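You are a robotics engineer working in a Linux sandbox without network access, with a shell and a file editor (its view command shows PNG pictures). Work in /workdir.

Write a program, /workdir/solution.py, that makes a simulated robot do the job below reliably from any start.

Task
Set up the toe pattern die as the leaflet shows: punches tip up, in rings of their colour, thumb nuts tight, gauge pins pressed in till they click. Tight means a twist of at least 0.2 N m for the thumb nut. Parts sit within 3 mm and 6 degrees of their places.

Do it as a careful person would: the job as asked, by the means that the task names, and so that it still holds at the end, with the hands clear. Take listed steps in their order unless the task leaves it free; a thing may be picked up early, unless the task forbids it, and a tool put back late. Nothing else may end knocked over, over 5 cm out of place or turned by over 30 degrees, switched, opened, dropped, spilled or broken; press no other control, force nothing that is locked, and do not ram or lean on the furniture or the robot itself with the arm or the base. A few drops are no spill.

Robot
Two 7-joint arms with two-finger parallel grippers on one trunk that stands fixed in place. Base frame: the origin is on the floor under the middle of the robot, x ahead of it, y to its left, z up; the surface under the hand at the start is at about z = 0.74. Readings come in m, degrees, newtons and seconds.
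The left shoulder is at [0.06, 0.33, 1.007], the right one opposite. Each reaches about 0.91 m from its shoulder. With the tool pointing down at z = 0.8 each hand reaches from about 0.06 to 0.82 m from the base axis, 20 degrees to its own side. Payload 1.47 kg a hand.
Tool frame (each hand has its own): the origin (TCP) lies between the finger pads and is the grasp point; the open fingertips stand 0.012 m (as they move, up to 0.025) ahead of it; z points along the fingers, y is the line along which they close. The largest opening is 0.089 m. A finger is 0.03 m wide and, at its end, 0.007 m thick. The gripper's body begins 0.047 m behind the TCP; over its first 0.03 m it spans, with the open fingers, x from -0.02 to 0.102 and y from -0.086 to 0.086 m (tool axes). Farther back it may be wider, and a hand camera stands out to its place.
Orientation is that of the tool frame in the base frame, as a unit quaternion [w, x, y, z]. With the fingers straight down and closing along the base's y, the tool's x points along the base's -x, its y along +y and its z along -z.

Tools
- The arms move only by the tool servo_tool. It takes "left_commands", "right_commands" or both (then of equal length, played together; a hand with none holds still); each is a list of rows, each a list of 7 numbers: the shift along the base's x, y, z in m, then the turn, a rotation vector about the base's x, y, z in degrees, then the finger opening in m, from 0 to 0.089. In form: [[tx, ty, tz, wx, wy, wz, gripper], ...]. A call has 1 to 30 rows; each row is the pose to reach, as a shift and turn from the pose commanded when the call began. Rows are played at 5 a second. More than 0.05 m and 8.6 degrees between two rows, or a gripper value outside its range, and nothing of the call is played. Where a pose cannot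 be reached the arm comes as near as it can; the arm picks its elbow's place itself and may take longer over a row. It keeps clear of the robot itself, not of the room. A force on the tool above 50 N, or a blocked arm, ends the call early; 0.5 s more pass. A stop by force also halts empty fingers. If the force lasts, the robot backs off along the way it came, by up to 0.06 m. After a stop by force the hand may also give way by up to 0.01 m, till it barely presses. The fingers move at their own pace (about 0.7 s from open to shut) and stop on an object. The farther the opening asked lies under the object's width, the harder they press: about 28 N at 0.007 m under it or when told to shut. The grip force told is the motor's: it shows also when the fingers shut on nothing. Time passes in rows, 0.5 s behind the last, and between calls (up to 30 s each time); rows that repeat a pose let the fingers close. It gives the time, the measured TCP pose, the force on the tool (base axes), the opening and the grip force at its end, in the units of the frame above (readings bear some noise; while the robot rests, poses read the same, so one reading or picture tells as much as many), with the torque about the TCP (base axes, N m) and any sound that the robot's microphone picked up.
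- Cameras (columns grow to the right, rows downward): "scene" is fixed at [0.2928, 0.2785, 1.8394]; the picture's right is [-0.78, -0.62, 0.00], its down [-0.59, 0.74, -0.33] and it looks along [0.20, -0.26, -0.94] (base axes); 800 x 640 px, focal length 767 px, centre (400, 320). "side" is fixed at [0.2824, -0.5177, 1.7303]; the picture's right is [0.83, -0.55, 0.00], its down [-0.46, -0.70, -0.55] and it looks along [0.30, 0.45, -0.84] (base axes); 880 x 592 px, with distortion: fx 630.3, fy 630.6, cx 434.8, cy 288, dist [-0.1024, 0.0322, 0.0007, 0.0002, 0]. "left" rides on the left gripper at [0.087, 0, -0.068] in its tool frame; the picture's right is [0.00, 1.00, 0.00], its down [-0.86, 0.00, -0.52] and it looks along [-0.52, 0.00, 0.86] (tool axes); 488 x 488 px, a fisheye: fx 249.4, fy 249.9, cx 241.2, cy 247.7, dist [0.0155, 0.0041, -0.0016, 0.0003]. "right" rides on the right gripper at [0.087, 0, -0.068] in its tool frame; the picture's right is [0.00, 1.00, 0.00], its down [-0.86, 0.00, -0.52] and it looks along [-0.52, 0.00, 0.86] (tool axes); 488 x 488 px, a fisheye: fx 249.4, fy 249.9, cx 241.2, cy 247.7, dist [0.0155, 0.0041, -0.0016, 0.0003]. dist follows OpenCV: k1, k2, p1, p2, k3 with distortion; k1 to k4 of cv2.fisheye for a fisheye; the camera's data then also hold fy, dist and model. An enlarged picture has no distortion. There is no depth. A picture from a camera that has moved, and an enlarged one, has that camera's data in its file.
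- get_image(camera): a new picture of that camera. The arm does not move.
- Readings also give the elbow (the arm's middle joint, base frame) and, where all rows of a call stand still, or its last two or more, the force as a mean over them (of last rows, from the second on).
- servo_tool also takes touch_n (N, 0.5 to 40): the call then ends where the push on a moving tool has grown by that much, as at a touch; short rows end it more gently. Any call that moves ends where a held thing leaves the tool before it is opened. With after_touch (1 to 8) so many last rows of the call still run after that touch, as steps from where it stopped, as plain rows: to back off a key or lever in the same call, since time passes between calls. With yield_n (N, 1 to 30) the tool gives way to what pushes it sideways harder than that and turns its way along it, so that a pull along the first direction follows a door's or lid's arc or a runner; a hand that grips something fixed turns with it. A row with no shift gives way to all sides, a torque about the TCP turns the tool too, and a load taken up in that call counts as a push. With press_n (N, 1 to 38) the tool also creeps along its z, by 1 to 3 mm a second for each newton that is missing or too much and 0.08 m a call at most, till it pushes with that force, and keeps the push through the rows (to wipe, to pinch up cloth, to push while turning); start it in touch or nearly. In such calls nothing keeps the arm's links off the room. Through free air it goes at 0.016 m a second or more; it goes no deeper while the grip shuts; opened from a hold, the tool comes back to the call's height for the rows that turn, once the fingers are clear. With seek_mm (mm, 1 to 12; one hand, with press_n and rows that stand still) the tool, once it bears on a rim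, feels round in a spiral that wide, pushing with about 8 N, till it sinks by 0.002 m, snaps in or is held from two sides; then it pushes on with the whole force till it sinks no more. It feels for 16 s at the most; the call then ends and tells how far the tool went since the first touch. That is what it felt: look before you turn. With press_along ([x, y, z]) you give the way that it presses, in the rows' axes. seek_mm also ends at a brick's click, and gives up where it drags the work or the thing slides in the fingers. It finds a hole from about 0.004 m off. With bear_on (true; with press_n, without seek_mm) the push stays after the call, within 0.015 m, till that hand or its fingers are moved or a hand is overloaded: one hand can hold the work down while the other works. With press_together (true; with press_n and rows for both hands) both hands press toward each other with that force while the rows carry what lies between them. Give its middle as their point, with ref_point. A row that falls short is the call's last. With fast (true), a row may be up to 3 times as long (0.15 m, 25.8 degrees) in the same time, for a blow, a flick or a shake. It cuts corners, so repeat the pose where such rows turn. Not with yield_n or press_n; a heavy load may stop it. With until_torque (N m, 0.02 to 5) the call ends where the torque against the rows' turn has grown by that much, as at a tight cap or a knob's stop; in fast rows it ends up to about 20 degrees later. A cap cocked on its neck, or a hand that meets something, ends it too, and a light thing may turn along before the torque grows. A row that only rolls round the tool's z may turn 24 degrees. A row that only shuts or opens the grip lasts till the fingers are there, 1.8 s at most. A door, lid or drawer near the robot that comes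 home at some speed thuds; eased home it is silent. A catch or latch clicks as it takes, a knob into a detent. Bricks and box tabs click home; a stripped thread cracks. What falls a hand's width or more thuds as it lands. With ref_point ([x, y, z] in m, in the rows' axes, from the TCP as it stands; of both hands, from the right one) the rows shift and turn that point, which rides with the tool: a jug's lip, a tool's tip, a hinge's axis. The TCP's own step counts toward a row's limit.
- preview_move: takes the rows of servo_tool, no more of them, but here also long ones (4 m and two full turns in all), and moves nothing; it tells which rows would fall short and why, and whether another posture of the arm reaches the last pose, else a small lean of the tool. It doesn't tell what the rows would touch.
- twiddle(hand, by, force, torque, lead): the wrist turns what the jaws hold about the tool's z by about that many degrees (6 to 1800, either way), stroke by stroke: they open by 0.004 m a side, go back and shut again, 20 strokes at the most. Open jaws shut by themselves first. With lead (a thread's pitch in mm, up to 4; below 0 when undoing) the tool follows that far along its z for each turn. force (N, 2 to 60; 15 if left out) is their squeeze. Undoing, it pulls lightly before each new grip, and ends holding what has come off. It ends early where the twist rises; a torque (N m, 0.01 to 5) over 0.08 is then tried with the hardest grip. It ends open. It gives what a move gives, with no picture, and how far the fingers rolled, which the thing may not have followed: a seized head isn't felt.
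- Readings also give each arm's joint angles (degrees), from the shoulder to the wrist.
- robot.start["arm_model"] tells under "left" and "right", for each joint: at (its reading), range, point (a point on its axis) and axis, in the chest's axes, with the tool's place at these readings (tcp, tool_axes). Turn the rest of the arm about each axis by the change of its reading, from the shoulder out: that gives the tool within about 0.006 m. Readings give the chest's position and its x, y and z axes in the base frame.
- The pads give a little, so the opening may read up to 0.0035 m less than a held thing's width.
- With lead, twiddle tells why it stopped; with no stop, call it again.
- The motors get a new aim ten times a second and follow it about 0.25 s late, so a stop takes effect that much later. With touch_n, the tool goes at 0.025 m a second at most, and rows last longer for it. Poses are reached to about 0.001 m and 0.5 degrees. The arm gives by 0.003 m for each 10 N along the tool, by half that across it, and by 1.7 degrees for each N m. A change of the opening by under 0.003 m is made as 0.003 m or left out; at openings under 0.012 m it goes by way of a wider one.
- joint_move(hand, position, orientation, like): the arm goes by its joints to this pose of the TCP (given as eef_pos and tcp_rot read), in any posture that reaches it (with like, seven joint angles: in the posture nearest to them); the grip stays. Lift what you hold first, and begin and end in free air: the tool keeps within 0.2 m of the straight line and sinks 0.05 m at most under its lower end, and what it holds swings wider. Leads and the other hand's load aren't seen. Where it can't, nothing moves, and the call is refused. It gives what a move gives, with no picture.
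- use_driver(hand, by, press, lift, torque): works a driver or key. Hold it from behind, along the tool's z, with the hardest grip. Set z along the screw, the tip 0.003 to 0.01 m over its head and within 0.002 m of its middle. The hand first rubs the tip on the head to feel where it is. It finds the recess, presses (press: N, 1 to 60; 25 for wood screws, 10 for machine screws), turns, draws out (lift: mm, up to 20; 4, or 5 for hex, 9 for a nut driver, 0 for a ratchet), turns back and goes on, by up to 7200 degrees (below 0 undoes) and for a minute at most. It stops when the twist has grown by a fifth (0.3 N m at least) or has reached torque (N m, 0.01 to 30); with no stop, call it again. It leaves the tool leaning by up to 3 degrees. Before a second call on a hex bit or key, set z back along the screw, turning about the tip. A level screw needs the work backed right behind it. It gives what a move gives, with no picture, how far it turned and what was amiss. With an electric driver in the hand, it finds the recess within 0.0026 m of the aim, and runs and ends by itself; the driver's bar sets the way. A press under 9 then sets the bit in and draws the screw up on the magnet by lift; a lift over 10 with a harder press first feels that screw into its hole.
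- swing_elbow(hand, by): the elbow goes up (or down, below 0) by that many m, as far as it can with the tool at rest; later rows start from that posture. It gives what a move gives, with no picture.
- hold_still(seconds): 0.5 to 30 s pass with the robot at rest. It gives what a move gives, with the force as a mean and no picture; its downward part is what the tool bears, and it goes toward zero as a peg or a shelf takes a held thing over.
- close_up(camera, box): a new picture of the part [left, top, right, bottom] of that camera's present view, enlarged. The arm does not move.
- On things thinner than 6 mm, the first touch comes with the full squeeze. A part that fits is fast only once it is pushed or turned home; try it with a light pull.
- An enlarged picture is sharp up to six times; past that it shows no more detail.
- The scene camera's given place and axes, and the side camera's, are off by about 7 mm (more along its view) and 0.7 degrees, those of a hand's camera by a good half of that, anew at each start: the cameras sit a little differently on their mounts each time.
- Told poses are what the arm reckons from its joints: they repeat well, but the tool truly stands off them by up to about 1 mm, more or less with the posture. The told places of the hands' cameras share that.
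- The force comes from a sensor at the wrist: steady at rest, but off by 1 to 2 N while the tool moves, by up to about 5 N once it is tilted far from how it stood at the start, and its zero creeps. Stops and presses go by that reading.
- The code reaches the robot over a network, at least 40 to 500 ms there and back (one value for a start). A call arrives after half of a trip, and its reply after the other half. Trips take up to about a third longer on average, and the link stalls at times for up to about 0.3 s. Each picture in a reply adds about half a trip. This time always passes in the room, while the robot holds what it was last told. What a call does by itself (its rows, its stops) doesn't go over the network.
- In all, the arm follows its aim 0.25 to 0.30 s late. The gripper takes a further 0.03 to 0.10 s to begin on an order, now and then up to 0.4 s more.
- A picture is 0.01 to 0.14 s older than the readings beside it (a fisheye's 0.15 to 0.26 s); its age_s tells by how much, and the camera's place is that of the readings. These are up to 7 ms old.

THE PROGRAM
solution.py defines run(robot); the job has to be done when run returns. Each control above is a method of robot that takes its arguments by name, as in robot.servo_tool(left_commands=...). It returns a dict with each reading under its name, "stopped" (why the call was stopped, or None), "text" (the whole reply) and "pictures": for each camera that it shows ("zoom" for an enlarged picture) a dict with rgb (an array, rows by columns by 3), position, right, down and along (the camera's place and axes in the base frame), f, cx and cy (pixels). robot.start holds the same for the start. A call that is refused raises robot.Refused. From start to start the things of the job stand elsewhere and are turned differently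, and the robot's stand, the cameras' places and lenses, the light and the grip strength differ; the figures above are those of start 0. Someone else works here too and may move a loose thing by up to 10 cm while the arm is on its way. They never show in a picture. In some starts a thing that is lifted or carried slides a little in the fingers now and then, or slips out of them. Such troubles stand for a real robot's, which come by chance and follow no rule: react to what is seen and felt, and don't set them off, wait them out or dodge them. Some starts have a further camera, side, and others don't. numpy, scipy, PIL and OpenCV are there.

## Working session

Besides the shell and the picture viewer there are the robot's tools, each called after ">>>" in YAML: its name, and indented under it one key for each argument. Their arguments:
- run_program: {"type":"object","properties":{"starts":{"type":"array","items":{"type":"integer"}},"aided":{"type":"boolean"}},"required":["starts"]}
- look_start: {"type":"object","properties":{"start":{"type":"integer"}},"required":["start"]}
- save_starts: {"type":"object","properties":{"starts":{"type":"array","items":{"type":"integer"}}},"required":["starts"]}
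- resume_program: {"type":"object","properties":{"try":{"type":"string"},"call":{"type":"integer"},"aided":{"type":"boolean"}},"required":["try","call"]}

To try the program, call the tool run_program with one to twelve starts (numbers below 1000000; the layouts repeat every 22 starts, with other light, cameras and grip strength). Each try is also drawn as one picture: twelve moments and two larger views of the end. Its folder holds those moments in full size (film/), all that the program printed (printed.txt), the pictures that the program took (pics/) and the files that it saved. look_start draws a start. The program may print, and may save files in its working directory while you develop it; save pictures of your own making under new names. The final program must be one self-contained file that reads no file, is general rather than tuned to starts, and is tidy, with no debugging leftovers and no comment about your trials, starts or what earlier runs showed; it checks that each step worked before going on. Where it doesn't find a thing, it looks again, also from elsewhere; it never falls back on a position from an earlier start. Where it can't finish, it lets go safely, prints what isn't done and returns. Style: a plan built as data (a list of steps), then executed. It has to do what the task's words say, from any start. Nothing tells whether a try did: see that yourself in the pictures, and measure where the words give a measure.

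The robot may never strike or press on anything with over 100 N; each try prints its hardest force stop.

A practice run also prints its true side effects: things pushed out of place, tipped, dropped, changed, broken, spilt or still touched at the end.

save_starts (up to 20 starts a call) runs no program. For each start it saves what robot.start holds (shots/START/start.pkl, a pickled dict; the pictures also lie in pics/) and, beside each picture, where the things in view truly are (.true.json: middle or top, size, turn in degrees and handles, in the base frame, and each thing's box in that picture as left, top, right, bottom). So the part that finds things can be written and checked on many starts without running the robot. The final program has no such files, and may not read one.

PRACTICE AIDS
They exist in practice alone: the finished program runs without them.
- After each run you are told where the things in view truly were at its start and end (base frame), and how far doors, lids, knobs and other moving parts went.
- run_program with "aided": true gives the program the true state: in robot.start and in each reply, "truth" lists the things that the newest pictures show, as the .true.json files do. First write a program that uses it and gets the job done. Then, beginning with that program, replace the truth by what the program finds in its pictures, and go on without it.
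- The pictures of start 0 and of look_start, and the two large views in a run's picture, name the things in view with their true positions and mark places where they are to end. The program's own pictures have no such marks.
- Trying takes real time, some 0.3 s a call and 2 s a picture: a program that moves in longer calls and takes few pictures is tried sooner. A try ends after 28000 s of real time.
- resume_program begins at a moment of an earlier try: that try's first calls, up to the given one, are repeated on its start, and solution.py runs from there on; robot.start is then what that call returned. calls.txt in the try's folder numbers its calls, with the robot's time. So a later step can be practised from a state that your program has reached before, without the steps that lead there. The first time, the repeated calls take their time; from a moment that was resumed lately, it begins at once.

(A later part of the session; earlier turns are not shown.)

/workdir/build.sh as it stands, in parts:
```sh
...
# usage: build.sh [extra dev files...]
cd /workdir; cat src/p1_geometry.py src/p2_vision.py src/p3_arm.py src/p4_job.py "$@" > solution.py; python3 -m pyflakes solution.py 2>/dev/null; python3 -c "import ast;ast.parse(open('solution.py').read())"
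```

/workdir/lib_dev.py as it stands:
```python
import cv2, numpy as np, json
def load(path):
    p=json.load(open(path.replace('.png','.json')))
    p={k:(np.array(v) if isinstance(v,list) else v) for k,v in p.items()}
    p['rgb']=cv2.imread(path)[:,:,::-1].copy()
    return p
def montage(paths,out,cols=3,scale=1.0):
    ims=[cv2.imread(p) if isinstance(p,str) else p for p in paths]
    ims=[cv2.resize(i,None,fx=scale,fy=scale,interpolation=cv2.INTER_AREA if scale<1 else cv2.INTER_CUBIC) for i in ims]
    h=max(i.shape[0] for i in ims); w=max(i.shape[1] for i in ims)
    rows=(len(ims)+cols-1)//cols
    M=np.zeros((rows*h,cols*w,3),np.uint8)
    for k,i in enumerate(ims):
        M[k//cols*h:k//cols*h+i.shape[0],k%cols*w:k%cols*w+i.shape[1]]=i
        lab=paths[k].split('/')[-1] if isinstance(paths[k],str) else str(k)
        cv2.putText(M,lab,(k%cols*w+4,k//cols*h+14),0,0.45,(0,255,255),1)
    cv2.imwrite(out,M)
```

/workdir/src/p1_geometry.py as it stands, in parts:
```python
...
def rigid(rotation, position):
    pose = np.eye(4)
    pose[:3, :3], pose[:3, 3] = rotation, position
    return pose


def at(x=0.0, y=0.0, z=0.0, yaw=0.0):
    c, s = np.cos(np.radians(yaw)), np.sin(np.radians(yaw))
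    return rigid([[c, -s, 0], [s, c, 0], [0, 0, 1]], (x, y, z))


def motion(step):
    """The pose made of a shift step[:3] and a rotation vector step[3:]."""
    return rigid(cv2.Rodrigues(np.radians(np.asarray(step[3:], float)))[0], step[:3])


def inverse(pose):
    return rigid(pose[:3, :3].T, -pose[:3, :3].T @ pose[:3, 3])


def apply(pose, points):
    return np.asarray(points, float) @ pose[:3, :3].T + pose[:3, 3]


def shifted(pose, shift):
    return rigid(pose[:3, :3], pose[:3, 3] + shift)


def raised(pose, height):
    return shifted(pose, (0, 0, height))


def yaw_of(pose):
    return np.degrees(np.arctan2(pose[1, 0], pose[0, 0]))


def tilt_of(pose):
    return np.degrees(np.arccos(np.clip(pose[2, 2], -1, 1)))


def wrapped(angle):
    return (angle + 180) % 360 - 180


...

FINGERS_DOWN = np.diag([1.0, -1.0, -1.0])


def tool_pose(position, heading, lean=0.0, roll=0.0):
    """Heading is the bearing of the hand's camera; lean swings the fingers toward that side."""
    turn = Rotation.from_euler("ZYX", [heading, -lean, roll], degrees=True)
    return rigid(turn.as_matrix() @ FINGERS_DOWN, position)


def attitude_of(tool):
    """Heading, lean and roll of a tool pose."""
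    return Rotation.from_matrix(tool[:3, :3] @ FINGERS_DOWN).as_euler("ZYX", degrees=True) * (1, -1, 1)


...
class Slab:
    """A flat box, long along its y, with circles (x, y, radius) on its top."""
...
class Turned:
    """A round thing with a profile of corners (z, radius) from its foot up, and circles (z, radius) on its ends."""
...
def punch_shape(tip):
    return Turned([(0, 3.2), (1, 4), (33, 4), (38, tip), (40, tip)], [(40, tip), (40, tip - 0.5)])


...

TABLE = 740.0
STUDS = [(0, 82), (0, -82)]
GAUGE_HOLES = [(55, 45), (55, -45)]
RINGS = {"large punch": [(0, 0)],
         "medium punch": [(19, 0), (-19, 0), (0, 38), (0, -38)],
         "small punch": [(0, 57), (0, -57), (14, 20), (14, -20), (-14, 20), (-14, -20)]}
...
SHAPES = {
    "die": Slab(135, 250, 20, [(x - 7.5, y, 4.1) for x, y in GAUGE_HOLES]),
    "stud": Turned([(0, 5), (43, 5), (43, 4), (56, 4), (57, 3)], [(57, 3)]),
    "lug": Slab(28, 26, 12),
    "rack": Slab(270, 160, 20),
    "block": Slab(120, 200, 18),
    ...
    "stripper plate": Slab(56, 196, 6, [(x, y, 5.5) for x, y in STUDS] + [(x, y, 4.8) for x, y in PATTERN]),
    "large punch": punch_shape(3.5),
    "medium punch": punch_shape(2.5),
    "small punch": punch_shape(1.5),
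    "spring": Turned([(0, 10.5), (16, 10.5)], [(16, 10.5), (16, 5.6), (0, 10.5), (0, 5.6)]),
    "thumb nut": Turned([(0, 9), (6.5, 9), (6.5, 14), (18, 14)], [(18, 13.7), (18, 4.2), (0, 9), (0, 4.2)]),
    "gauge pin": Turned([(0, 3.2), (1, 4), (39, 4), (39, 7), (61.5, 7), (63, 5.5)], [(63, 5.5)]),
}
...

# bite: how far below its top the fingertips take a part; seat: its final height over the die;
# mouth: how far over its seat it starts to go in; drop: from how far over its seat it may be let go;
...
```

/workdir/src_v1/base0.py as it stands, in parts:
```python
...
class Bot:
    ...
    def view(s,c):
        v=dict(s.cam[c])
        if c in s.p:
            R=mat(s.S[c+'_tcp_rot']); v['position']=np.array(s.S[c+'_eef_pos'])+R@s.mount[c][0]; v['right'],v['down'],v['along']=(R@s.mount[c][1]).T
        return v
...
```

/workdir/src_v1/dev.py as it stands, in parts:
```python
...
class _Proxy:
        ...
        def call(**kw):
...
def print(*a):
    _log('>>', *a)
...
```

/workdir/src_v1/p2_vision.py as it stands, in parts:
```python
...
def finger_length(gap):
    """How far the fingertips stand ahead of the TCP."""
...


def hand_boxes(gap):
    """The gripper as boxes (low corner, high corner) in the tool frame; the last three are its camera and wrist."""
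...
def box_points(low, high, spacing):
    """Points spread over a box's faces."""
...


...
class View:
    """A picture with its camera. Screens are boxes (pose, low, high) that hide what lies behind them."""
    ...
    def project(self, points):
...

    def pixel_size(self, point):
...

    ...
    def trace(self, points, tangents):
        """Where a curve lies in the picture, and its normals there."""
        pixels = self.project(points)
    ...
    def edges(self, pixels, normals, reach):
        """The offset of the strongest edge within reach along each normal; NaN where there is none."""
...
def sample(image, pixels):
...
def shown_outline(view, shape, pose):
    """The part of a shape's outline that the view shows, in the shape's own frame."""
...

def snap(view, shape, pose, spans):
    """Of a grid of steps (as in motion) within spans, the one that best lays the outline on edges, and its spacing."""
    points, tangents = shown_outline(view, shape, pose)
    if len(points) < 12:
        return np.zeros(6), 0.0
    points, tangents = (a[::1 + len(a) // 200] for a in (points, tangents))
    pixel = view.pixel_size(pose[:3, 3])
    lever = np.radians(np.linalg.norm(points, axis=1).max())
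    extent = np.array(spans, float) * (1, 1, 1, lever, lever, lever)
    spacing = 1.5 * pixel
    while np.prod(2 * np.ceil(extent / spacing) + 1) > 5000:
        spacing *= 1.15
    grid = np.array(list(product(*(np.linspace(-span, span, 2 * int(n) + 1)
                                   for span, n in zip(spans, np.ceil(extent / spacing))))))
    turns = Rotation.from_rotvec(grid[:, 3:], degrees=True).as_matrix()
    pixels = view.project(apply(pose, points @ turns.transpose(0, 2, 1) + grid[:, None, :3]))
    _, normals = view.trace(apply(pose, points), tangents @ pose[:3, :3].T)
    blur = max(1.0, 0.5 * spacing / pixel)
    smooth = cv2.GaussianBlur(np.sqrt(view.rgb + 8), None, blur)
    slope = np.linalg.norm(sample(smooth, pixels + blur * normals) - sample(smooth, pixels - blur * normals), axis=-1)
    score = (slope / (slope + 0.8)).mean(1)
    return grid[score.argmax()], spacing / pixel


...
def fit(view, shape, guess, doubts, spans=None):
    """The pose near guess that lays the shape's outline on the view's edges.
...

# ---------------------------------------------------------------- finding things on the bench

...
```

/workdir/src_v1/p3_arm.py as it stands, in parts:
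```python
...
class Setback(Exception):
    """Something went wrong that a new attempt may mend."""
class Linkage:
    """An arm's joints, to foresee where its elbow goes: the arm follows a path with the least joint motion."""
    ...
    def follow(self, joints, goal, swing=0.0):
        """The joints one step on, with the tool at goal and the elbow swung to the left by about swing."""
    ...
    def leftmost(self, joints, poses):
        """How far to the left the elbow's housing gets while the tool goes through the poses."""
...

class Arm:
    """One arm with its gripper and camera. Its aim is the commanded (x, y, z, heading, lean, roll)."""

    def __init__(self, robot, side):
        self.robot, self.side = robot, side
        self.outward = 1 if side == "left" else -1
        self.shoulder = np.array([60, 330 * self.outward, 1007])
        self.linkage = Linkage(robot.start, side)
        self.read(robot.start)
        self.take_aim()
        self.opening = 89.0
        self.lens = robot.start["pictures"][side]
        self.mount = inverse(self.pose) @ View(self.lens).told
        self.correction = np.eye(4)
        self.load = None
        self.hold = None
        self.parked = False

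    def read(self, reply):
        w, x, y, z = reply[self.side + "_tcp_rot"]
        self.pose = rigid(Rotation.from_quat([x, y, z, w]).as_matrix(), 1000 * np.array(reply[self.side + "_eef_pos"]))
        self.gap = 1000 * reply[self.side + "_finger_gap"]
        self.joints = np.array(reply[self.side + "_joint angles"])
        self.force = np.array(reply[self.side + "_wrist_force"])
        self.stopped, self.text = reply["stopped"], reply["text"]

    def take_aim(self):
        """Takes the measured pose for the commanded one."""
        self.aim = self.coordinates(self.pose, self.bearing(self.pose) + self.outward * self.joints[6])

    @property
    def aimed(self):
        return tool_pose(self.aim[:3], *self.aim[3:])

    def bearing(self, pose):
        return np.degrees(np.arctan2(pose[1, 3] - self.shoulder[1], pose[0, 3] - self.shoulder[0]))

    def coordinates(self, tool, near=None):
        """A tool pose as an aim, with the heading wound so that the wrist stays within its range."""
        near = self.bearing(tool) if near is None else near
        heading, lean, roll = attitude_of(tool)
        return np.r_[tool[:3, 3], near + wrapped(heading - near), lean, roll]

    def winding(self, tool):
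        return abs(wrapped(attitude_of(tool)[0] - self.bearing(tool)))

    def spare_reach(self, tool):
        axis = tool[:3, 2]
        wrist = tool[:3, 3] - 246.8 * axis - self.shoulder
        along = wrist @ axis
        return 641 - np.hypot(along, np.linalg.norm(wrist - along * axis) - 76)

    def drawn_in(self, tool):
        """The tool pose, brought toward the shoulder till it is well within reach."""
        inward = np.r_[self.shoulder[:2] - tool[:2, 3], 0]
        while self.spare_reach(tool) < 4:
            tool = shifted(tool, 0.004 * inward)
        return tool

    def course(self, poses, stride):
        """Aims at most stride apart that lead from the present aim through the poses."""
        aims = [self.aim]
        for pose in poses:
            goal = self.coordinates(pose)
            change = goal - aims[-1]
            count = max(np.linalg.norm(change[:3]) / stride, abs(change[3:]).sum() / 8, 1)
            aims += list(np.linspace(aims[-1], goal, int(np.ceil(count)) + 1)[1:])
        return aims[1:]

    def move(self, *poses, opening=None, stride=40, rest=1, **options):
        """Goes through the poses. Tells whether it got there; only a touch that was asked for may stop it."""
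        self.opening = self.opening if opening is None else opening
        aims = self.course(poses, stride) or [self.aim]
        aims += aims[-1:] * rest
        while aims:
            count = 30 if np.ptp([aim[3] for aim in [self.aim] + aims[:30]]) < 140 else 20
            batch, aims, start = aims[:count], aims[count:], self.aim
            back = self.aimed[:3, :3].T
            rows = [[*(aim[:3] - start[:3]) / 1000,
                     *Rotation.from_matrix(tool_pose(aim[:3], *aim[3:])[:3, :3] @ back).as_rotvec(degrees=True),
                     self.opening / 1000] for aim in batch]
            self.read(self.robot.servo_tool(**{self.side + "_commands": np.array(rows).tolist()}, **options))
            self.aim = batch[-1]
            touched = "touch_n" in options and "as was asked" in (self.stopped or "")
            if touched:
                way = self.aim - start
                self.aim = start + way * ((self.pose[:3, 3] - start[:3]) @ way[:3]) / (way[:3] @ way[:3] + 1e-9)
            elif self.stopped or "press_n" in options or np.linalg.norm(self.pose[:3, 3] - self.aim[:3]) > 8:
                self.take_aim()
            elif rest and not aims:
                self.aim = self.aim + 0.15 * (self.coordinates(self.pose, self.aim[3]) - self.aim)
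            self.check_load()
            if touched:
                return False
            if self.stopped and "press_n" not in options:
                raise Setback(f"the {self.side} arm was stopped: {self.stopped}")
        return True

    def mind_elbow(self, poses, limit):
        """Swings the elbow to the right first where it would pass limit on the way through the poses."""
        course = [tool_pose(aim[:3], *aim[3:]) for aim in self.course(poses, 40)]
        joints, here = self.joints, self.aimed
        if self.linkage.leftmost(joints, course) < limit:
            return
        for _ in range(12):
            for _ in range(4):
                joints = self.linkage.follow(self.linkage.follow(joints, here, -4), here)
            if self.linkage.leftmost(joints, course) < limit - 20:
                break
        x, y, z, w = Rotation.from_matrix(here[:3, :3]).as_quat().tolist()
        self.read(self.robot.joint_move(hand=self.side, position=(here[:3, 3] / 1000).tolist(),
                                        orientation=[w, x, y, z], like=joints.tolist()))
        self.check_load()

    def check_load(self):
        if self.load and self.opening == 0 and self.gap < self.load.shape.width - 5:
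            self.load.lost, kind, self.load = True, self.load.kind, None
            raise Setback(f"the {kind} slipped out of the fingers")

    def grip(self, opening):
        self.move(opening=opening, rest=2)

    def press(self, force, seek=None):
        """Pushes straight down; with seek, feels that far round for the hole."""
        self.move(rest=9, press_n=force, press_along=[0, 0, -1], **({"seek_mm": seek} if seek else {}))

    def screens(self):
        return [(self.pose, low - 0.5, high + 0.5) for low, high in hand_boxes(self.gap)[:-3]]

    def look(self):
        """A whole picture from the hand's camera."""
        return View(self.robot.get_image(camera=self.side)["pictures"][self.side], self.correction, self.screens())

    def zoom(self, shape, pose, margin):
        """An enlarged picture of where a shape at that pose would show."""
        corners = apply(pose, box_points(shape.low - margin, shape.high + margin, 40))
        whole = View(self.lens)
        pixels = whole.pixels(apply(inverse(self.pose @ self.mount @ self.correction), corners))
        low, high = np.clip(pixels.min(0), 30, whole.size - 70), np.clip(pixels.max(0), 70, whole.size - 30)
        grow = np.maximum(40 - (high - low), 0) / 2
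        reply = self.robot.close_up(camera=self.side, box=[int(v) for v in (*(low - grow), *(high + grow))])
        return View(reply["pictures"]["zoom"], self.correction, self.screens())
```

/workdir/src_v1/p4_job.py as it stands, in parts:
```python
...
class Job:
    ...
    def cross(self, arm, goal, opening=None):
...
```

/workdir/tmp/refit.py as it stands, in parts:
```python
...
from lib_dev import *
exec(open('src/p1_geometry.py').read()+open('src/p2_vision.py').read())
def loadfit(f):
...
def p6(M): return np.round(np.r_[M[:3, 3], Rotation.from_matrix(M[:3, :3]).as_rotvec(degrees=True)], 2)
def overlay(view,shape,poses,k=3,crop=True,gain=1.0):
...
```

```bash
cd /workdir; python3 - <<'EOF'
s=open('src/p1_geometry.py').read()
s=s.replace('Turned([(0, 3.2), (1, 4), (33, 4), (38, tip), (40, tip)], [(40, tip), (40, tip - 0.5)])','Turned([(0, 3.3), (0.8, 4), (33, 4), (38, tip), (40, tip)], [(40, tip), (40, tip - 0.45)])')
s=s.replace('punch_shape(3.5)','punch_shape(3.42)').replace('punch_shape(2.5)','punch_shape(2.45)')
s=s.replace('[(0, 3.2), (1, 4), (39, 4), (39, 7), (61.5, 7), (63, 5.5)]','[(0, 3.7), (0.4, 4), (39.5, 4), (39.5, 7), (61, 7), (63, 5.5)]')
a=s.index('# bite: how far')
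s=s[:a]+'''# bite: how far below its top the fingertips take a part; guide: the thing that its place is measured from;
# the heights of its foot over the die: seat at the end, rest when let down, drop at most when let go,
# mouth where it starts to go in.
Handling = namedtuple("Handling", "bite guide seat rest drop mouth")
HANDLING = {
    "backing plate": Handling(8, "die", 0, 0, 9, 57),
    "punch holder": Handling(15, "die", 4, 4, 10, 57),
    **{kind: Handling(17, "punch holder", 4, 4, 15, 22) for kind in RINGS},
    "spring": Handling(12, "die", 22, 22, 38, 57),
    "stripper plate": Handling(11, "die", 38, 38, 40, 57),
    "thumb nut": Handling(11, "die", 44, 52, 52, 57),
    "gauge pin": Handling(18, "die", -12.5, -7.5, -7.5, 0),
}

Step = namedtuple("Step", "kind place finish", defaults=[None])
PLAN = [
    Step("backing plate", (0, 0)),
    Step("punch holder", (0, 0)),
    *[Step(kind, place) for kind, places in RINGS.items() for place in places],
    *[Step("spring", place) for place in STUDS],
    Step("stripper plate", (0, 0)),
    *[Step("thumb nut", place, "screw_tight") for place in STUDS],
    *[Step("gauge pin", place, "press_home") for place in GAUGE_HOLES],
]
'''
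s=s.replace('''    turn = Rotation.from_euler("ZYX", [heading, -lean, roll], degrees=True)
    return rigid(turn.as_matrix() @ FINGERS_DOWN, position)
''','''    return at(*position, heading) @ motion((0, 0, 0, 0, -lean, 0)) @ motion((0, 0, 0, 180 + roll, 0, 0))
''')
s=s.replace('''FINGERS_DOWN = np.diag([1.0, -1.0, -1.0])


''','')
s=s.replace('''Rotation.from_matrix(tool[:3, :3] @ FINGERS_DOWN)''','''Rotation.from_matrix(tool[:3, :3] * (1, -1, -1))''')
open('src/p1_geometry.py','w').write(s)
EOF
cat > tmp/r3.py <<'EOF'
exec(open('tmp/refit.py').read())
print(attitude_of(tool_pose((1,2,3),20,30,10)))
rng=np.random.default_rng(0)
for f in sorted(glob.glob('runs/01[123]_start0/f*.pkl')):
    d=loadfit(f)
    if d['doubts']!=(1.5, 0.5, 1.5, 0.5, 3, 0): continue
    sh=SHAPES[d['kind']]; g=d['guess']; v=d['view']
    a=fit(v,sh,g,(.5,.4,.3,.4,.7,0)); res=[]
    for k in range(5):
        pv=at(z=sh.height-8)
        g2=a.pose@pv@motion((rng.uniform(-1.5,1.5),0,rng.uniform(0,8),0,rng.uniform(-10,10),0))@inverse(pv) if k else g
        b=fit(v,sh,g2,(3,.4,5,.4,8,0),(0,0,14,0,16,0)); e=p6(inverse(a.pose)@b.pose)
        res.append(f'{b.support:.2f} x{e[0]:+.1f} z{e[2]:+.1f} r{e[4]:+.0f}')
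    print(f[16:21],d['kind'][:8],f'{a.support:.2f}',p6(inverse(g)@a.pose)[[0,1,2,4]],' | '.join(res))
EOF
python3 tmp/r3.py
```

```text
[20. 30. 10.]
f0079 large pu 0.53 [-0.34 -0.09 -0.01  0.45] 0.65 x-1.8 z-2.8 r-2 | 0.54 x+1.0 z-2.0 r-5 | 0.58 x-6.6 z-4.3 r+2 | 0.67 x-2.4 z-3.7 r-3 | 0.54 x+7.9 z+2.8 r-8
f0094 medium p 0.89 [-0.24 -0.07 -0.14  0.13] 0.90 x-0.4 z-0.5 r-0 | 0.90 x-0.4 z-0.5 r-0 | 0.90 x-0.3 z-0.5 r-0 | 0.91 x-0.3 z-0.4 r-0 | 0.90 x-0.4 z-0.5 r-0
f0110 medium p 0.57 [-0.09  0.    0.09 -0.09] 0.58 x+0.8 z+1.2 r+1 | 0.85 x-0.9 z-0.7 r+0 | 0.92 x-0.1 z-0.2 r+0 | 0.84 x+3.0 z+1.5 r-2 | 0.81 x+3.0 z+1.5 r-2
f0126 medium p 0.44 [-0.3   0.1   0.17 -0.19] 0.87 x-0.6 z+0.1 r+0 | 0.88 x-0.6 z+0.1 r+0 | 0.87 x-0.5 z+0.1 r+0 | 0.87 x-0.5 z+0.1 r+0 | 0.87 x-0.6 z+0.1 r+0
f0142 medium p 0.47 [-0.03  0.1   0.01  0.1 ] 0.56 x+0.3 z+0.5 r+0 | 0.43 x-1.4 z-0.1 r+1 | 0.49 x+2.2 z+3.3 r+2 | 0.52 x-0.0 z-0.1 r-0 | 0.52 x+1.9 z+2.8 r+2
f0156 small pu 0.30 [-0.02  0.07 -0.    0.04] 0.28 x+3.6 z-1.1 r-6 | 0.28 x+6.9 z-3.4 r-15 | 0.30 x+3.4 z-1.6 r-7 | 0.21 x+4.0 z-0.3 r-4 | 0.41 x-3.6 z-1.4 r+3
f0170 small pu 0.78 [-0.1  -0.36 -0.14 -0.01] 0.64 x-1.5 z-1.9 r-1 | 0.87 x-1.4 z-1.5 r-1 | 0.64 x-2.1 z-2.6 r-1 | 0.87 x-1.5 z-1.7 r-1 | 0.87 x-1.5 z-1.8 r-1
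f0184 small pu 0.42 [ 0.27  0.33 -0.15  0.38] 0.54 x-2.0 z-2.8 r-1 | 0.71 x-2.1 z-2.9 r-2 | 0.68 x-2.3 z-3.2 r-2 | 0.56 x+11.7 z+2.9 r-14 | 0.70 x-2.1 z-3.0 r-2
f0198 small pu 0.91 [-0.36 -0.46 -0.1   0.36] 0.92 x-1.2 z-1.8 r-1 | 0.75 x-3.4 z-2.9 r+0 | 0.93 x-0.9 z-1.4 r-1 | 0.93 x-0.9 z-1.3 r-1 | 0.93 x-1.2 z-1.8 r-1
f0212 small pu 0.43 [-0.1  -0.1  -0.02  0.19] 0.61 x+0.3 z-3.8 r-7 | 0.68 x+1.1 z-1.0 r-4 | 0.72 x+2.0 z+0.2 r-3 | 0.85 x-1.3 z-1.6 r-1 | 0.66 x+8.2 z+1.4 r-11
f0228 small pu 0.44 [-0.26  0.18 -0.01  0.42] 0.44 x-0.1 z+0.1 r+4 | 0.51 x-6.2 z-8.6 r-4 | 0.59 x+5.1 z-0.4 r-8 | 0.59 x+8.3 z+0.7 r-12 | 0.54 x-2.3 z-3.5 r-1
f0244 spring 0.98 [ 0.63 -0.29 -0.23  0.26] 0.98 x+0.0 z-0.0 r+0 | 0.98 x+0.0 z+0.0 r-0 | 0.98 x+0.0 z+0.0 r-0 | 0.98 x+0.0 z+0.0 r-0 | 0.98 x+0.0 z+0.0 r-0
f0260 spring 0.20 [-0.05  0.16  0.07 -0.12] 0.20 x+0.3 z+12.5 r+8 | 0.24 x+0.8 z+8.5 r-26 | 0.25 x+0.8 z+13.2 r+7 | 0.23 x-0.7 z+6.9 r-24 | 0.20 x+0.8 z+13.1 r+7
f0292 thumb nu 0.68 [ 0.26 -0.11 -0.21 -0.28] 0.69 x-0.2 z-0.2 r+0 | 0.69 x-0.2 z-0.2 r+0 | 0.69 x-0.2 z-0.2 r+0 | 0.69 x-0.3 z-0.2 r+0 | 0.61 x-2.4 z-1.9 r+1
f0308 thumb nu 0.69 [-0.09  0.39  0.06  0.27] 0.64 x+0.9 z+0.7 r-1 | 0.64 x+1.6 z+1.3 r-1 | 0.63 x+1.7 z+1.4 r-1 | 0.64 x+0.6 z+0.5 r-0 | 0.66 x+0.4 z+0.3 r-0
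f0324 gauge pi 0.91 [ 0.13 -0.31  0.21 -0.16] 0.90 x+0.1 z+0.2 r+0 | 0.48 x+10.7 z-4.8 r-20 | 0.56 x+5.8 z+2.7 r-3 | 0.89 x+0.1 z+0.2 r+0 | 0.89 x+0.1 z+0.2 r+0
f0041 gauge pi 0.87 [-0.17 -0.58 -0.08 -0.11] 0.88 x-0.1 z-0.1 r-0 | 0.61 x-9.3 z-4.7 r+4 | 0.58 x-4.9 z-2.6 r+2 | 0.89 x-0.0 z-0.1 r-0 | 0.55 x+5.7 z+2.6 r-3
f0065 gauge pi 0.89 [-0.26  0.17 -0.33  0.35] 0.96 x-0.1 z-0.2 r-0 | 0.48 x-8.0 z-2.4 r+5 | 0.84 x-0.7 z-0.4 r+0 | 0.48 x+4.9 z+8.8 r+5 | 0.96 x-0.1 z-0.2 r-0
```

```bash
cd /workdir; cat > tmp/r1.py <<'EOF'
exec(open('tmp/refit.py').read())
ims=[]
for n in ('f0142','f0156','f0184','f0212','f0228','f0260','f0292'):
    d=loadfit(glob.glob(f'runs/012_start0/{n}*.pkl')[0]); sh=SHAPES[d['kind']]
    o=fit(d['view'],sh,d['guess'],(.5,.4,4,.4,1,0),(0,0.8,10,0,0,0)); print(n,round(o.support,2),p6(inverse(d['guess'])@o.pose))
    im=overlay(d['view'],sh,[o.pose,d['guess']],3,gain=1.6); ims.append(cv2.resize(im,None,fx=700/im.shape[0],fy=700/im.shape[0],interpolation=cv2.INTER_AREA) if im.shape[0]>700 else im)
H=max(i.shape[0] for i in ims); cv2.imwrite('tmp/a.png',np.hstack([np.pad(i,((0,H-i.shape[0]),(0,4),(0,0))) for i in ims]))
EOF
python3 tmp/r1.py
```

```text
f0142 0.88 [-0.17  0.07 -0.2  -0.95  0.12  0.  ]
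f0156 0.59 [-0.1   0.54  1.18 -0.33 -0.78 -0.  ]
f0184 0.83 [-0.51  0.33 -1.26 -0.36 -0.2  -0.  ]
f0212 0.84 [-0.44 -0.55 -0.46 -0.15 -0.62 -0.  ]
f0228 0.64 [-0.26  0.75 -0.59  0.06 -0.35  0.  ]
f0260 0.27 [-0.09 -0.65 -1.65  0.15  0.45 -0.  ]
f0292 0.69 [ 0.01 -0.12 -0.42  0.15 -0.13  0.  ]
```

View /workdir/tmp/a.png

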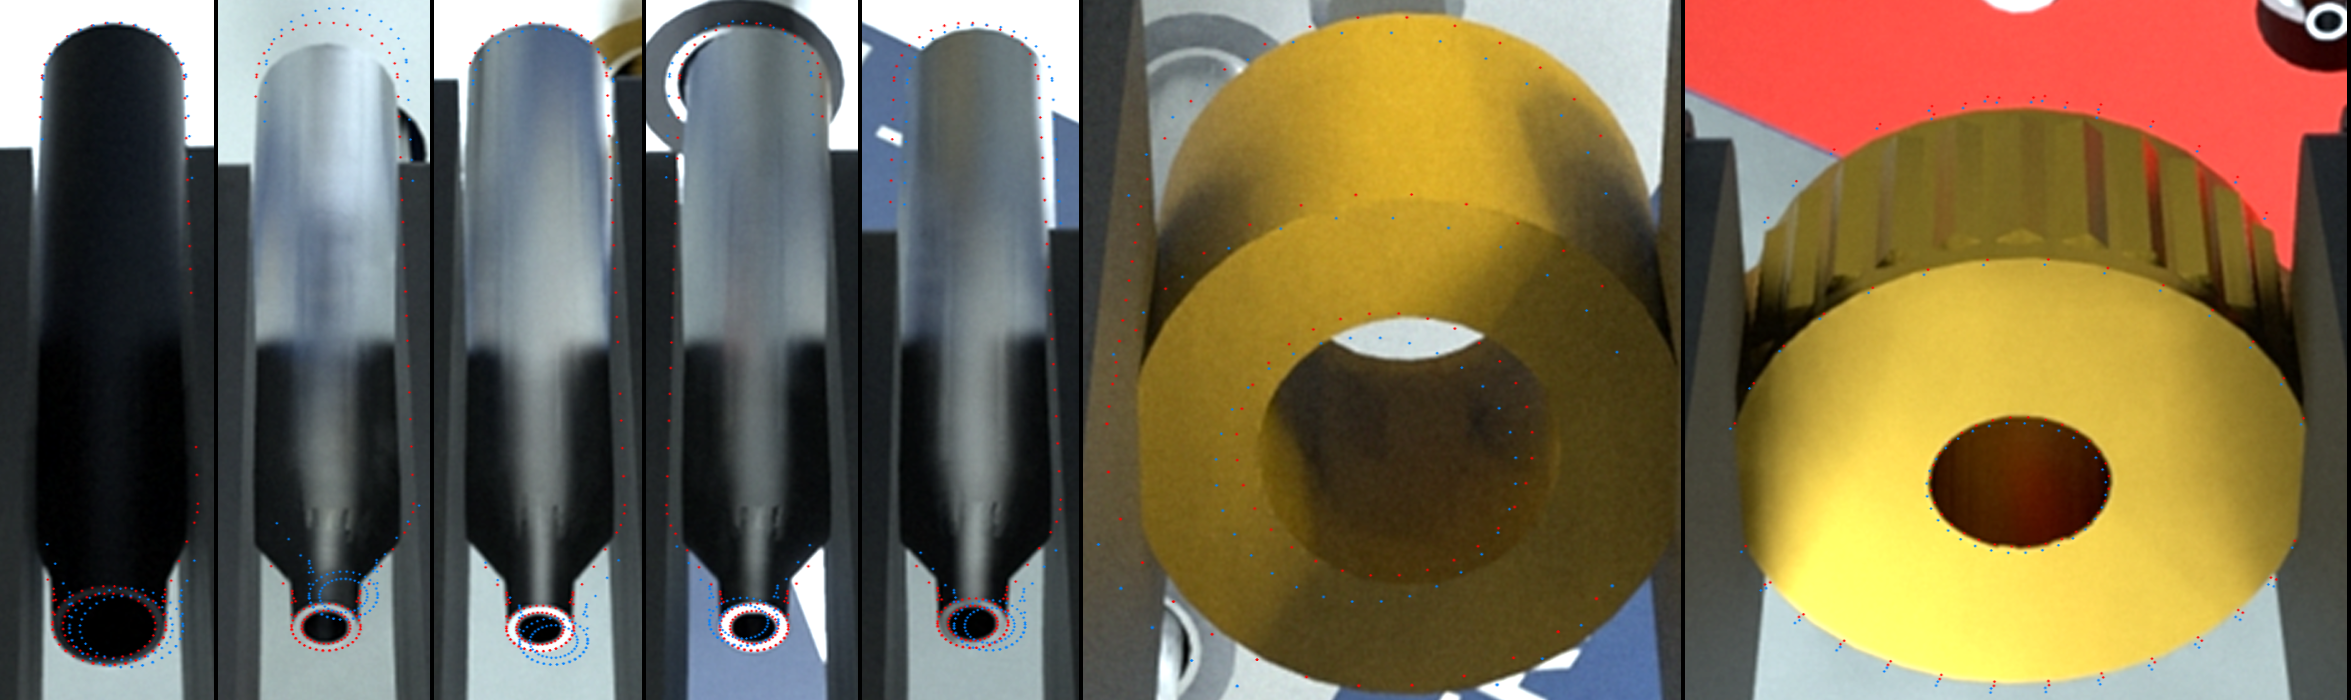

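```bash
cd /workdir; python3 - <<'EOF'
s=open('src/p2_vision.py').read()
a=s.index('def snap('); b=s.index('# ---------------------------------------------------------------- finding things on the bench')
s=s[:a]+'''def nudged(shape, pose, step):
    """The pose of a shape moved by a step (as in motion) that turns about the middle of its top."""
    return pose @ at(z=shape.high[2]) @ motion(step) @ at(z=-shape.high[2])


def snap(view, shape, pose, spans):
    """Of a grid of steps within spans, the one that best lays the outline on edges, and its spacing in pixels."""
    points, tangents = shown_outline(view, shape, pose)
    if len(points) < 12:
        return np.zeros(6), 0.0
    top, pixel = pose @ at(z=shape.high[2]), view.pixel_size(pose[:3, 3])
    points, tangents = (a[::1 + len(a) // 200] for a in (points - (0, 0, shape.high[2]), tangents))
    lever = np.radians(np.linalg.norm(points, axis=1).max())
    extent = np.array(spans, float) * (1, 1, 1, lever, lever, lever)
    spacing = 1.5 * pixel
    while np.prod(2 * np.ceil(extent / spacing) + 1) > 5000:
        spacing *= 1.15
    grid = np.array(list(product(*(np.linspace(-span, span, 2 * int(n) + 1)
                                   for span, n in zip(spans, np.ceil(extent / spacing))))))
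    turns = Rotation.from_rotvec(grid[:, 3:], degrees=True).as_matrix()
    pixels = view.project(apply(top, points @ turns.transpose(0, 2, 1) + grid[:, None, :3]))
    _, normals = view.trace(apply(top, points), tangents @ pose[:3, :3].T)
    blur = max(1.0, 0.5 * spacing / pixel)
    smooth = cv2.GaussianBlur(np.sqrt(view.rgb + 8), None, blur)
    slope = np.linalg.norm(sample(smooth, pixels + blur * normals) - sample(smooth, pixels - blur * normals), axis=-1)
    score = (slope / (slope + 0.8)).mean(1)
    return grid[score.argmax()], spacing / pixel


Fit = namedtuple("Fit", "pose support shown")


def fit(view, shape, guess, doubts, *searches):
    """The pose near guess that lays the shape's outline on the view's edges.

    Doubts are the likely errors of guess, and each search the spans within which the shape is first sought,
    both as steps. Support is the share of the outline in sight that lies on an edge, shown the count of its points.
    """
    step, spacing = np.zeros(6), 2.0
    for spans in searches:
        change, spacing = snap(view, shape, nudged(shape, guess, step), spans)
        step = step + change
    stiffness = (np.array(doubts, float) + 1e-3) ** -2
    pixel = view.pixel_size(guess[:3, 3])
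    for reach in (max(3.0, 1.5 * spacing), max(2.0, 0.7 * spacing), 2.0, 1.5):
        pose = nudged(shape, guess, step)
        points, tangents = shown_outline(view, shape, pose)
        if len(points) < 12:
            return Fit(guess, 0.0, len(points))
        pixels, normals = view.trace(apply(pose, points), tangents @ pose[:3, :3].T)
        miss = np.nan_to_num(view.edges(pixels, normals, reach), nan=1e3)
        slopes = np.column_stack([((view.project(apply(nudged(shape, guess, step + 0.01 * unit), points)) - pixels)
                                   * normals).sum(1) / 0.01 for unit in np.eye(6)])
        noise = len(points) * (0.04 ** 2 + (0.012 / pixel) ** 2)
        change = np.zeros(6)
        for _ in range(10):
            weight = 1 / (1 + ((miss - slopes @ change) / max(0.35, reach / 5)) ** 2) / noise
            change = np.linalg.solve(slopes.T * weight @ slopes + np.diag(stiffness),
                                     slopes.T * weight @ miss - stiffness * step)
        step = step + change
    return Fit(nudged(shape, guess, step), (abs(miss - slopes @ change) < 0.6 + 0.08 / pixel).mean(), len(points))


'''+s[b:]
open('src/p2_vision.py','w').write(s)
s=open('src/p1_geometry.py').read()
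s=s.replace('Turned([(0, 9), (6.5, 9), (6.5, 14), (18, 14)], [(18, 13.7), (18, 4.2), (0, 9), (0, 4.2)])','Turned([(0, 9), (7, 9), (7, 14), (17, 14), (18, 13.4)], [(18, 13.4), (18, 4.2), (0, 9), (0, 4.2)])')
open('src/p1_geometry.py','w').write(s)
EOF
cat > tmp/r3.py <<'EOF'
exec(open('tmp/refit.py').read())
rng=np.random.default_rng(0)
D=(.7,1,2.5,1,4,0); S=[(0,2.5,12,0,0,0),(0,0,0,2,14,0)]
for f in sorted(glob.glob('runs/01[123]_start0/f*.pkl')):
    d=loadfit(f)
    if d['doubts']!=(1.5, 0.5, 1.5, 0.5, 3, 0): continue
    sh=SHAPES[d['kind']]; g=d['guess']; v=d['view']
    a=fit(v,sh,g,D,*S); res=[]
    for k in range(4):
        pv=at(z=sh.height-8)
        g2=a.pose@pv@motion((rng.uniform(-1,1),0,rng.uniform(0,6),0,rng.uniform(-8,8),0))@inverse(pv)
        b=fit(v,sh,g2,D,*S); e=p6(inverse(a.pose)@b.pose)
        res.append(f'{b.support:.2f} x{e[0]:+.1f} z{e[2]:+.1f} r{e[4]:+.0f}')
    print(f[16:21],d['kind'][:8],f'{a.support:.2f}',p6(inverse(g)@a.pose)[:5].round(1),' | '.join(res))
EOF
python3 tmp/r3.py; grep -A12 "f0156" runs/012_start0/log.txt | grep -v "aim err"| cut -c1-200
```

```text
f0079 large pu 0.78 [-0.  -0.1  0.4 -0.9  0.4] 0.76 x-0.1 z-0.1 r-0 | 0.78 x+0.0 z+0.1 r+0 | 0.78 x+0.1 z+0.2 r+0 | 0.78 x+0.1 z+0.2 r+0
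f0094 medium p 0.90 [-0.4 -0.1 -0.4 -0.5 -0. ] 0.88 x+0.2 z+0.3 r+0 | 0.90 x-0.2 z-0.2 r-0 | 0.90 x-0.3 z-0.5 r-0 | 0.90 x-0.2 z-0.2 r-0
f0110 medium p 0.91 [-0.2 -0.  -0.  -0.9 -0. ] 0.89 x+0.3 z+0.5 r+0 | 0.89 x+0.4 z+0.6 r+0 | 0.91 x-0.1 z-0.1 r-0 | 0.91 x+0.1 z+0.1 r+0
f0126 medium p 0.87 [-0.7  0.2  0.5 -0.2  0.3] 0.87 x+0.1 z+0.2 r+0 | 0.87 x-0.2 z-0.3 r-0 | 0.87 x-0.1 z-0.1 r-0 | 0.86 x+0.2 z+0.3 r+0
f0142 medium p 0.89 [-0.2  0.1 -0.2 -1.   0.1] 0.89 x-0.1 z-0.1 r-0 | 0.89 x-0.2 z-0.3 r-0 | 0.89 x-0.1 z-0.2 r-0 | 0.89 x-0.1 z-0.1 r-0
f0156 small pu 0.75 [-1.6  0.5  1.3 -0.3  1.6] 0.46 x+10.1 z+0.9 r-16 | 0.62 x-0.0 z+0.1 r+1 | 0.73 x-0.4 z-0.7 r-0 | 0.64 x-0.2 z-0.3 r+1
f0170 small pu 0.89 [-0.7 -0.7 -0.6 -0.6  0.2] 0.91 x-0.2 z-0.2 r-0 | 0.91 x+0.1 z+0.1 r+0 | 0.89 x+0.5 z+0.7 r+1 | 0.89 x+0.0 z+0.0 r+0
f0184 small pu 0.83 [-0.5  0.3 -1.2 -0.4 -0.1] 0.83 x-0.1 z-0.2 r-0 | 0.56 x+0.5 z+0.7 r+1 | 0.84 x+0.1 z+0.1 r+0 | 0.55 x+0.6 z+0.9 r+2
f0198 small pu 0.91 [-0.7 -0.5 -0.6 -0.5  0.1] 0.92 x-0.3 z-0.4 r-0 | 0.91 x-0.1 z-0.2 r-0 | 0.91 x+0.1 z+0.1 r+0 | 0.92 x+0.2 z+0.3 r+0
f0212 small pu 0.86 [-0.5 -0.9 -0.3 -0.7 -0.2] 0.85 x-0.3 z-0.6 r-1 | 0.86 x-0.6 z-1.0 r-1 | 0.85 x+0.5 z+0.7 r+0 | 0.85 x-0.5 z-0.9 r-1
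f0228 small pu 0.77 [-0.6  0.2 -0.5 -0.8  0.2] 0.68 x+0.2 z+0.4 r+1 | 0.78 x-0.3 z-0.5 r-0 | 0.77 x-0.1 z-0.2 r-0 | 0.67 x-0.3 z-0.3 r+1
f0244 spring 0.98 [ 0.6 -0.3 -0.3  0.1  0.3] 0.98 x+0.1 z+0.1 r-0 | 0.98 x+0.1 z+0.0 r-0 | 0.98 x+0.1 z+0.1 r-0 | 0.98 x+0.1 z+0.1 r-0
f0260 spring 0.89 [ 0.6 -1.6 -0.4 -0.  -0.2] 0.61 x+0.1 z-0.5 r-3 | 0.47 x+0.3 z+1.1 r+3 | 0.61 x-0.1 z-1.1 r-5 | 0.89 x+0.0 z+0.1 r+0
f0292 thumb nu 0.80 [ 0.9 -0.1  0.7  0.3  0.4] 0.34 x+1.3 z+1.2 r+1 | 0.80 x+0.0 z+0.0 r-0 | 0.80 x+0.4 z+0.3 r-0 | 0.80 x+0.3 z+0.2 r-0
f0308 thumb nu 0.80 [-1.2  0.4 -0.4  0.   2.1] 0.80 x+0.1 z+0.1 r-0 | 0.73 x+0.1 z+0.0 r-0 | 0.78 x+2.4 z+2.0 r-2 | 0.78 x+2.5 z+2.1 r-2
f0324 gauge pi 0.90 [ 0.2 -0.3  0.4 -0.4 -0.1] 0.89 x+0.0 z+0.0 r+0 | 0.89 x+0.0 z+0.1 r+0 | 0.89 x+0.0 z+0.1 r+0 | 0.89 x+0.0 z+0.1 r+0
f0041 gauge pi 0.87 [-0.2 -0.6 -0.1 -0.3 -0.1] 0.86 x+0.0 z+0.1 r+0 | 0.87 x+0.0 z+0.1 r+0 | 0.87 x+0.1 z+0.1 r+0 | 0.88 x-0.1 z-0.2 r-0
f0065 gauge pi 0.96 [-0.4  0.2 -0.6  0.1  0.2] 0.93 x+0.1 z+0.1 r+0 | 0.96 x-0.0 z-0.0 r-0 | 0.96 x-0.1 z-0.2 r-0 | 0.96 x+0.0 z+0.0 r+0
    f0156_018_small_punch sup 0.48/98 at [619.05, 48.27, 808.1] yaw -90.32 d [-2.44, 0.54, 1.11, 0.43, 5.13, -0.0]
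  #157 close_up {'camera': 'right', 'box': [165, 30, 309, 307]}
    f0157_019_punch_holder sup 0.99/328 at [617.71, -9.53, 764.46] yaw 0.20 d [-0.22, 0.88, 0.46, -0.03, -0.01, 0.39]
  #158 t337 servo r 4  p[617.4, 49.9, 833.0] g8.0 F[0.3, -0.4, -0.7] j[26, 54, 17, 59, -18, 71, 133] ey-0.20 
>>   miss [0.36 0.27 0.17]
  #159 t339 servo r 2 {'touch_n': 3} p[617.5, 49.9, 811.8] g8.0 F[0.0, -0.7, 1.8] j[26, 55, 16, 60, -18, 69, 133] ey-0.20 
  #160 t341 servo r 3  p[617.3, 49.6, 810.9] g12.8 F[0.4, -0.4, -0.4] j[26, 55, 16, 59, -18, 70, 133] ey-0.20 
  #161 t342 servo r 4  p[617.8, 49.5, 856.1] g12.8 F[0.4, -0.6, -0.6] j[26, 53, 16, 56, -17, 75, 132] ey-0.20 
  #162 close_up {'camera': 'right', 'box': [218, 224, 258, 287]}
```

```bash
cd /workdir; python3 - <<'EOF'
s=open('src/p3_arm.py').read()
a=s.index('class Arm:')
s=s[:a]+'''class Arm:
    """One arm with its gripper and camera. Its aim is the commanded (x, y, z, heading, lean, roll)."""

    def __init__(self, robot, side):
        self.robot, self.side = robot, side
        self.outward = 1 if side == "left" else -1
        self.shoulder = np.array([60, 330 * self.outward, 1007])
        self.linkage = Linkage(robot.start, side)
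        self.heard = ""
        self.read(robot.start)
        self.take_aim()
        self.opening = self.gap
        self.lens = robot.start["pictures"][side]
        self.mount = inverse(self.pose) @ View(self.lens).told
        self.correction = np.eye(4)
        self.load, self.hold = None, None

    def read(self, reply):
        w, x, y, z = reply[self.side + "_tcp_rot"]
        self.pose = rigid(Rotation.from_quat([x, y, z, w]).as_matrix(), 1000 * np.array(reply[self.side + "_eef_pos"]))
        self.gap = 1000 * reply[self.side + "_finger_gap"]
        self.joints = np.array(reply[self.side + "_joint angles"])
        self.force = np.array(reply[self.side + "_wrist_force"])
        self.stopped = reply.get("stopped") or ""
        self.heard += str(reply.get("heard") or "")

    # ---- where it can go

    @property
    def aimed(self):
        return tool_pose(self.aim[:3], *self.aim[3:])

    def take_aim(self):
        """Takes the measured pose for the commanded one, till readings at rest in free air tell better."""
        self.aim = self.coordinates(self.pose, self.bearing(self.pose) + self.outward * self.joints[6])
        self.readings = 0

    def bearing(self, pose):
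        return np.degrees(np.arctan2(pose[..., 1, 3] - self.shoulder[1], pose[..., 0, 3] - self.shoulder[0]))

    def coordinates(self, tool, near=None):
        """A tool pose as an aim, with the heading wound so that the wrist stays within its range."""
        near = self.bearing(tool) if near is None else near
        heading, lean, roll = attitude_of(tool)
        return np.r_[tool[:3, 3], near + wrapped(heading - near), lean, roll]

    def winding(self, tool):
        return abs(wrapped(yaw_of(tool) - self.bearing(tool)))

    def spare_reach(self, tool, lift=0.0):
        axis = tool[..., :3, 2]
        wrist = tool[..., :3, 3] + (0, 0, lift) - 246.8 * axis - self.shoulder
        along = (wrist * axis).sum(-1)
        return 641 - np.hypot(along, np.linalg.norm(np.cross(wrist, axis), axis=-1) - 76)

    def drawn_in(self, tool):
        """The tool pose, brought toward the shoulder till it is well within reach."""
        inward = np.r_[self.shoulder[:2] - tool[:2, 3], 0]
        for share in np.arange(0, 0.5, 0.004):
            if self.spare_reach(shifted(tool, share * inward)) > 2:
                break
        return shifted(tool, share * inward)

    def course(self, poses, stride):
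        """Aims at most stride apart that lead from the present aim through the poses."""
        aims = [self.aim]
        for pose in poses:
            goal = self.coordinates(pose)
            change = goal - aims[-1]
            count = max(np.linalg.norm(change[:3]) / stride, abs(change[3:]).sum() / 8, 1)
            aims += list(np.linspace(aims[-1], goal, int(np.ceil(count)) + 1)[1:])
        return aims[1:]

    # ---- moving

    def play(self, aims, **options):
        """Runs through the aims in one call. Tells whether it got there; only what options ask for may stop it."""
        start, back = self.aim, self.aimed[:3, :3].T
        rows = [[*(aim[:3] - start[:3]) / 1000,
                 *Rotation.from_matrix(tool_pose(aim[:3], *aim[3:])[:3, :3] @ back).as_rotvec(degrees=True),
                 min(self.opening, 89) / 1000] for aim in aims]
        self.read(self.robot.servo_tool(**{self.side + "_commands": np.array(rows).tolist()}, **options))
        self.aim, way = aims[-1], aims[-1] - start
        touched = "touch_n" in options and "as was asked" in self.stopped
        if touched:
            self.aim = start + way * ((self.pose[:3, 3] - start[:3]) @ way[:3]) / (way[:3] @ way[:3] + 1e-9)
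        elif self.stopped or "press_n" in options:
            self.take_aim()
        if self.load and self.gap < self.load.shape.width - 5:
            kind, self.load = self.load.kind, None
            raise Setback(f"the {kind} slipped out of the fingers")
        if self.stopped and not touched and "press_n" not in options:
            raise Setback(f"the {self.side} arm was stopped: {self.stopped}")
        return not touched

    def move(self, *poses, opening=None, stride=40, rest=2):
        """Goes through the poses in free air."""
        self.opening = self.opening if opening is None else opening
        aims = self.course(poses, stride)
        aims += aims[-1:] * rest
        while aims:
            count = 30 if np.ptp([aim[3] for aim in [self.aim] + aims[:30]]) < 140 else 20
            self.play(aims[:count])
            aims = aims[count:]
        if rest:
            error = self.coordinates(self.pose, self.aim[3]) - self.aim
            if self.readings and np.linalg.norm(error[:3]) > 6:
                self.take_aim()
                raise Setback(f"the {self.side} arm fell short of its aim")
            self.readings += 1
            self.aim = self.aim + error / min(self.readings, 6)

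    def feel(self, pose, force, stride=2.5):
        """Goes straight to the pose, or till it touches with that force. Tells whether it got there."""
        aims = self.course([pose], max(stride, np.linalg.norm(pose[:3, 3] - self.aim[:3]) / 28))
        return self.play(aims + aims[-1:], touch_n=force)

    def nudge(self, shift):
        self.play([self.aim + np.r_[shift, 0, 0, 0]] * 2)

    def grip(self, opening):
        self.opening = opening
        self.play([self.aim] * 3)

    def seek(self):
        """Feels round for the hole, pushing lightly down."""
        self.play([self.aim] * 10, press_n=8, press_along=[0, 0, -1], seek_mm=3)

    def screw(self, degrees, torque):
        """Turns a nut by strokes. Tells whether the twist rose to the torque."""
        self.read(self.robot.twiddle(hand=self.side, by=degrees, torque=torque, lead=np.copysign(PITCH, degrees).item()))
        self.take_aim()
        self.opening = self.gap
        return "rose to the torque" in self.stopped

    def mind_elbow(self, poses, limit):
        """Swings the elbow to the right first where it would pass limit on the way through the poses."""
        course = [tool_pose(aim[:3], *aim[3:]) for aim in self.course(poses, 40)]
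        joints, here = self.joints, self.aimed
        if self.linkage.leftmost(joints, course) < limit:
            return
        for _ in range(12):
            for _ in range(4):
                joints = self.linkage.follow(self.linkage.follow(joints, here, -4), here)
            if self.linkage.leftmost(joints, course) < limit - 20:
                break
        x, y, z, w = Rotation.from_matrix(here[:3, :3]).as_quat().tolist()
        self.read(self.robot.joint_move(hand=self.side, position=(here[:3, 3] / 1000).tolist(),
                                        orientation=[w, x, y, z], like=joints.tolist()))

    # ---- looking

    def screens(self):
        return [(self.pose, low - 0.5, high + 0.5) for low, high in hand_boxes(self.gap)[:-3]]

    def look(self):
        """A whole picture from the hand's camera."""
        return View(self.robot.get_image(camera=self.side)["pictures"][self.side], self.correction, self.screens())

    def zoom(self, shape, pose, margin):
        """An enlarged picture of where a shape at that pose would show."""
        corners = apply(pose, box_points(shape.low - margin, shape.high + margin, 40))
        whole = View(self.lens)
        pixels = whole.pixels(apply(inverse(self.pose @ self.mount @ self.correction), corners))
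        low, high = np.clip(pixels.min(0), 30, whole.size - 70), np.clip(pixels.max(0), 70, whole.size - 30)
        grow = np.maximum(40 - (high - low), 0) / 2
        reply = self.robot.close_up(camera=self.side, box=[int(v) for v in (*(low - grow), *(high + grow))])
        return View(reply["pictures"]["zoom"], self.correction, self.screens())
'''
open('src/p3_arm.py','w').write(s)
s=open('src/p1_geometry.py').read()
s=s.replace('np.arctan2(pose[1, 0], pose[0, 0])','np.arctan2(pose[..., 1, 0], pose[..., 0, 0])').replace('np.clip(pose[2, 2], -1, 1)','np.clip(pose[..., 2, 2], -1, 1)')
s=s.replace('TABLE = 740.0\n','TABLE = 740.0\nPITCH = 1.25\nTIGHT = 0.35\n')
open('src/p1_geometry.py','w').write(s)
EOF
cat > solution.py <<'EOF'
import numpy as np, pickle
exec(''.join(open('/workdir/src/'+f).read() for f in ('p1_geometry.py','p2_vision.py','p3_arm.py')))
def run(robot):
    arm=Arm(robot,'left')
    rack=at(619,324,760,27)
    arm.move(tool_pose((480,200,1050),0)); 
    for k,t in enumerate([rack@tool_pose((-60,0,200),0),rack@tool_pose((-60,-120,140),0), rack@tool_pose((-200,0,110),0,40)]):
        arm.move(t); v=arm.zoom(Slab(280,200,20),raised(rack,-20),10)
        pickle.dump(v.picture,open(f'v{k}.pkl','wb'))
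    t=rack@tool_pose((-45,0,60),-90)
    arm.move(raised(t,60),opening=0); arm.move(t,rest=4)
    print(arm.feel(raised(t,-62),3), arm.pose[2,3]-finger_length(0), arm.stopped)
    arm.move(raised(t,60))
EOF
```

```text
(no output)
```

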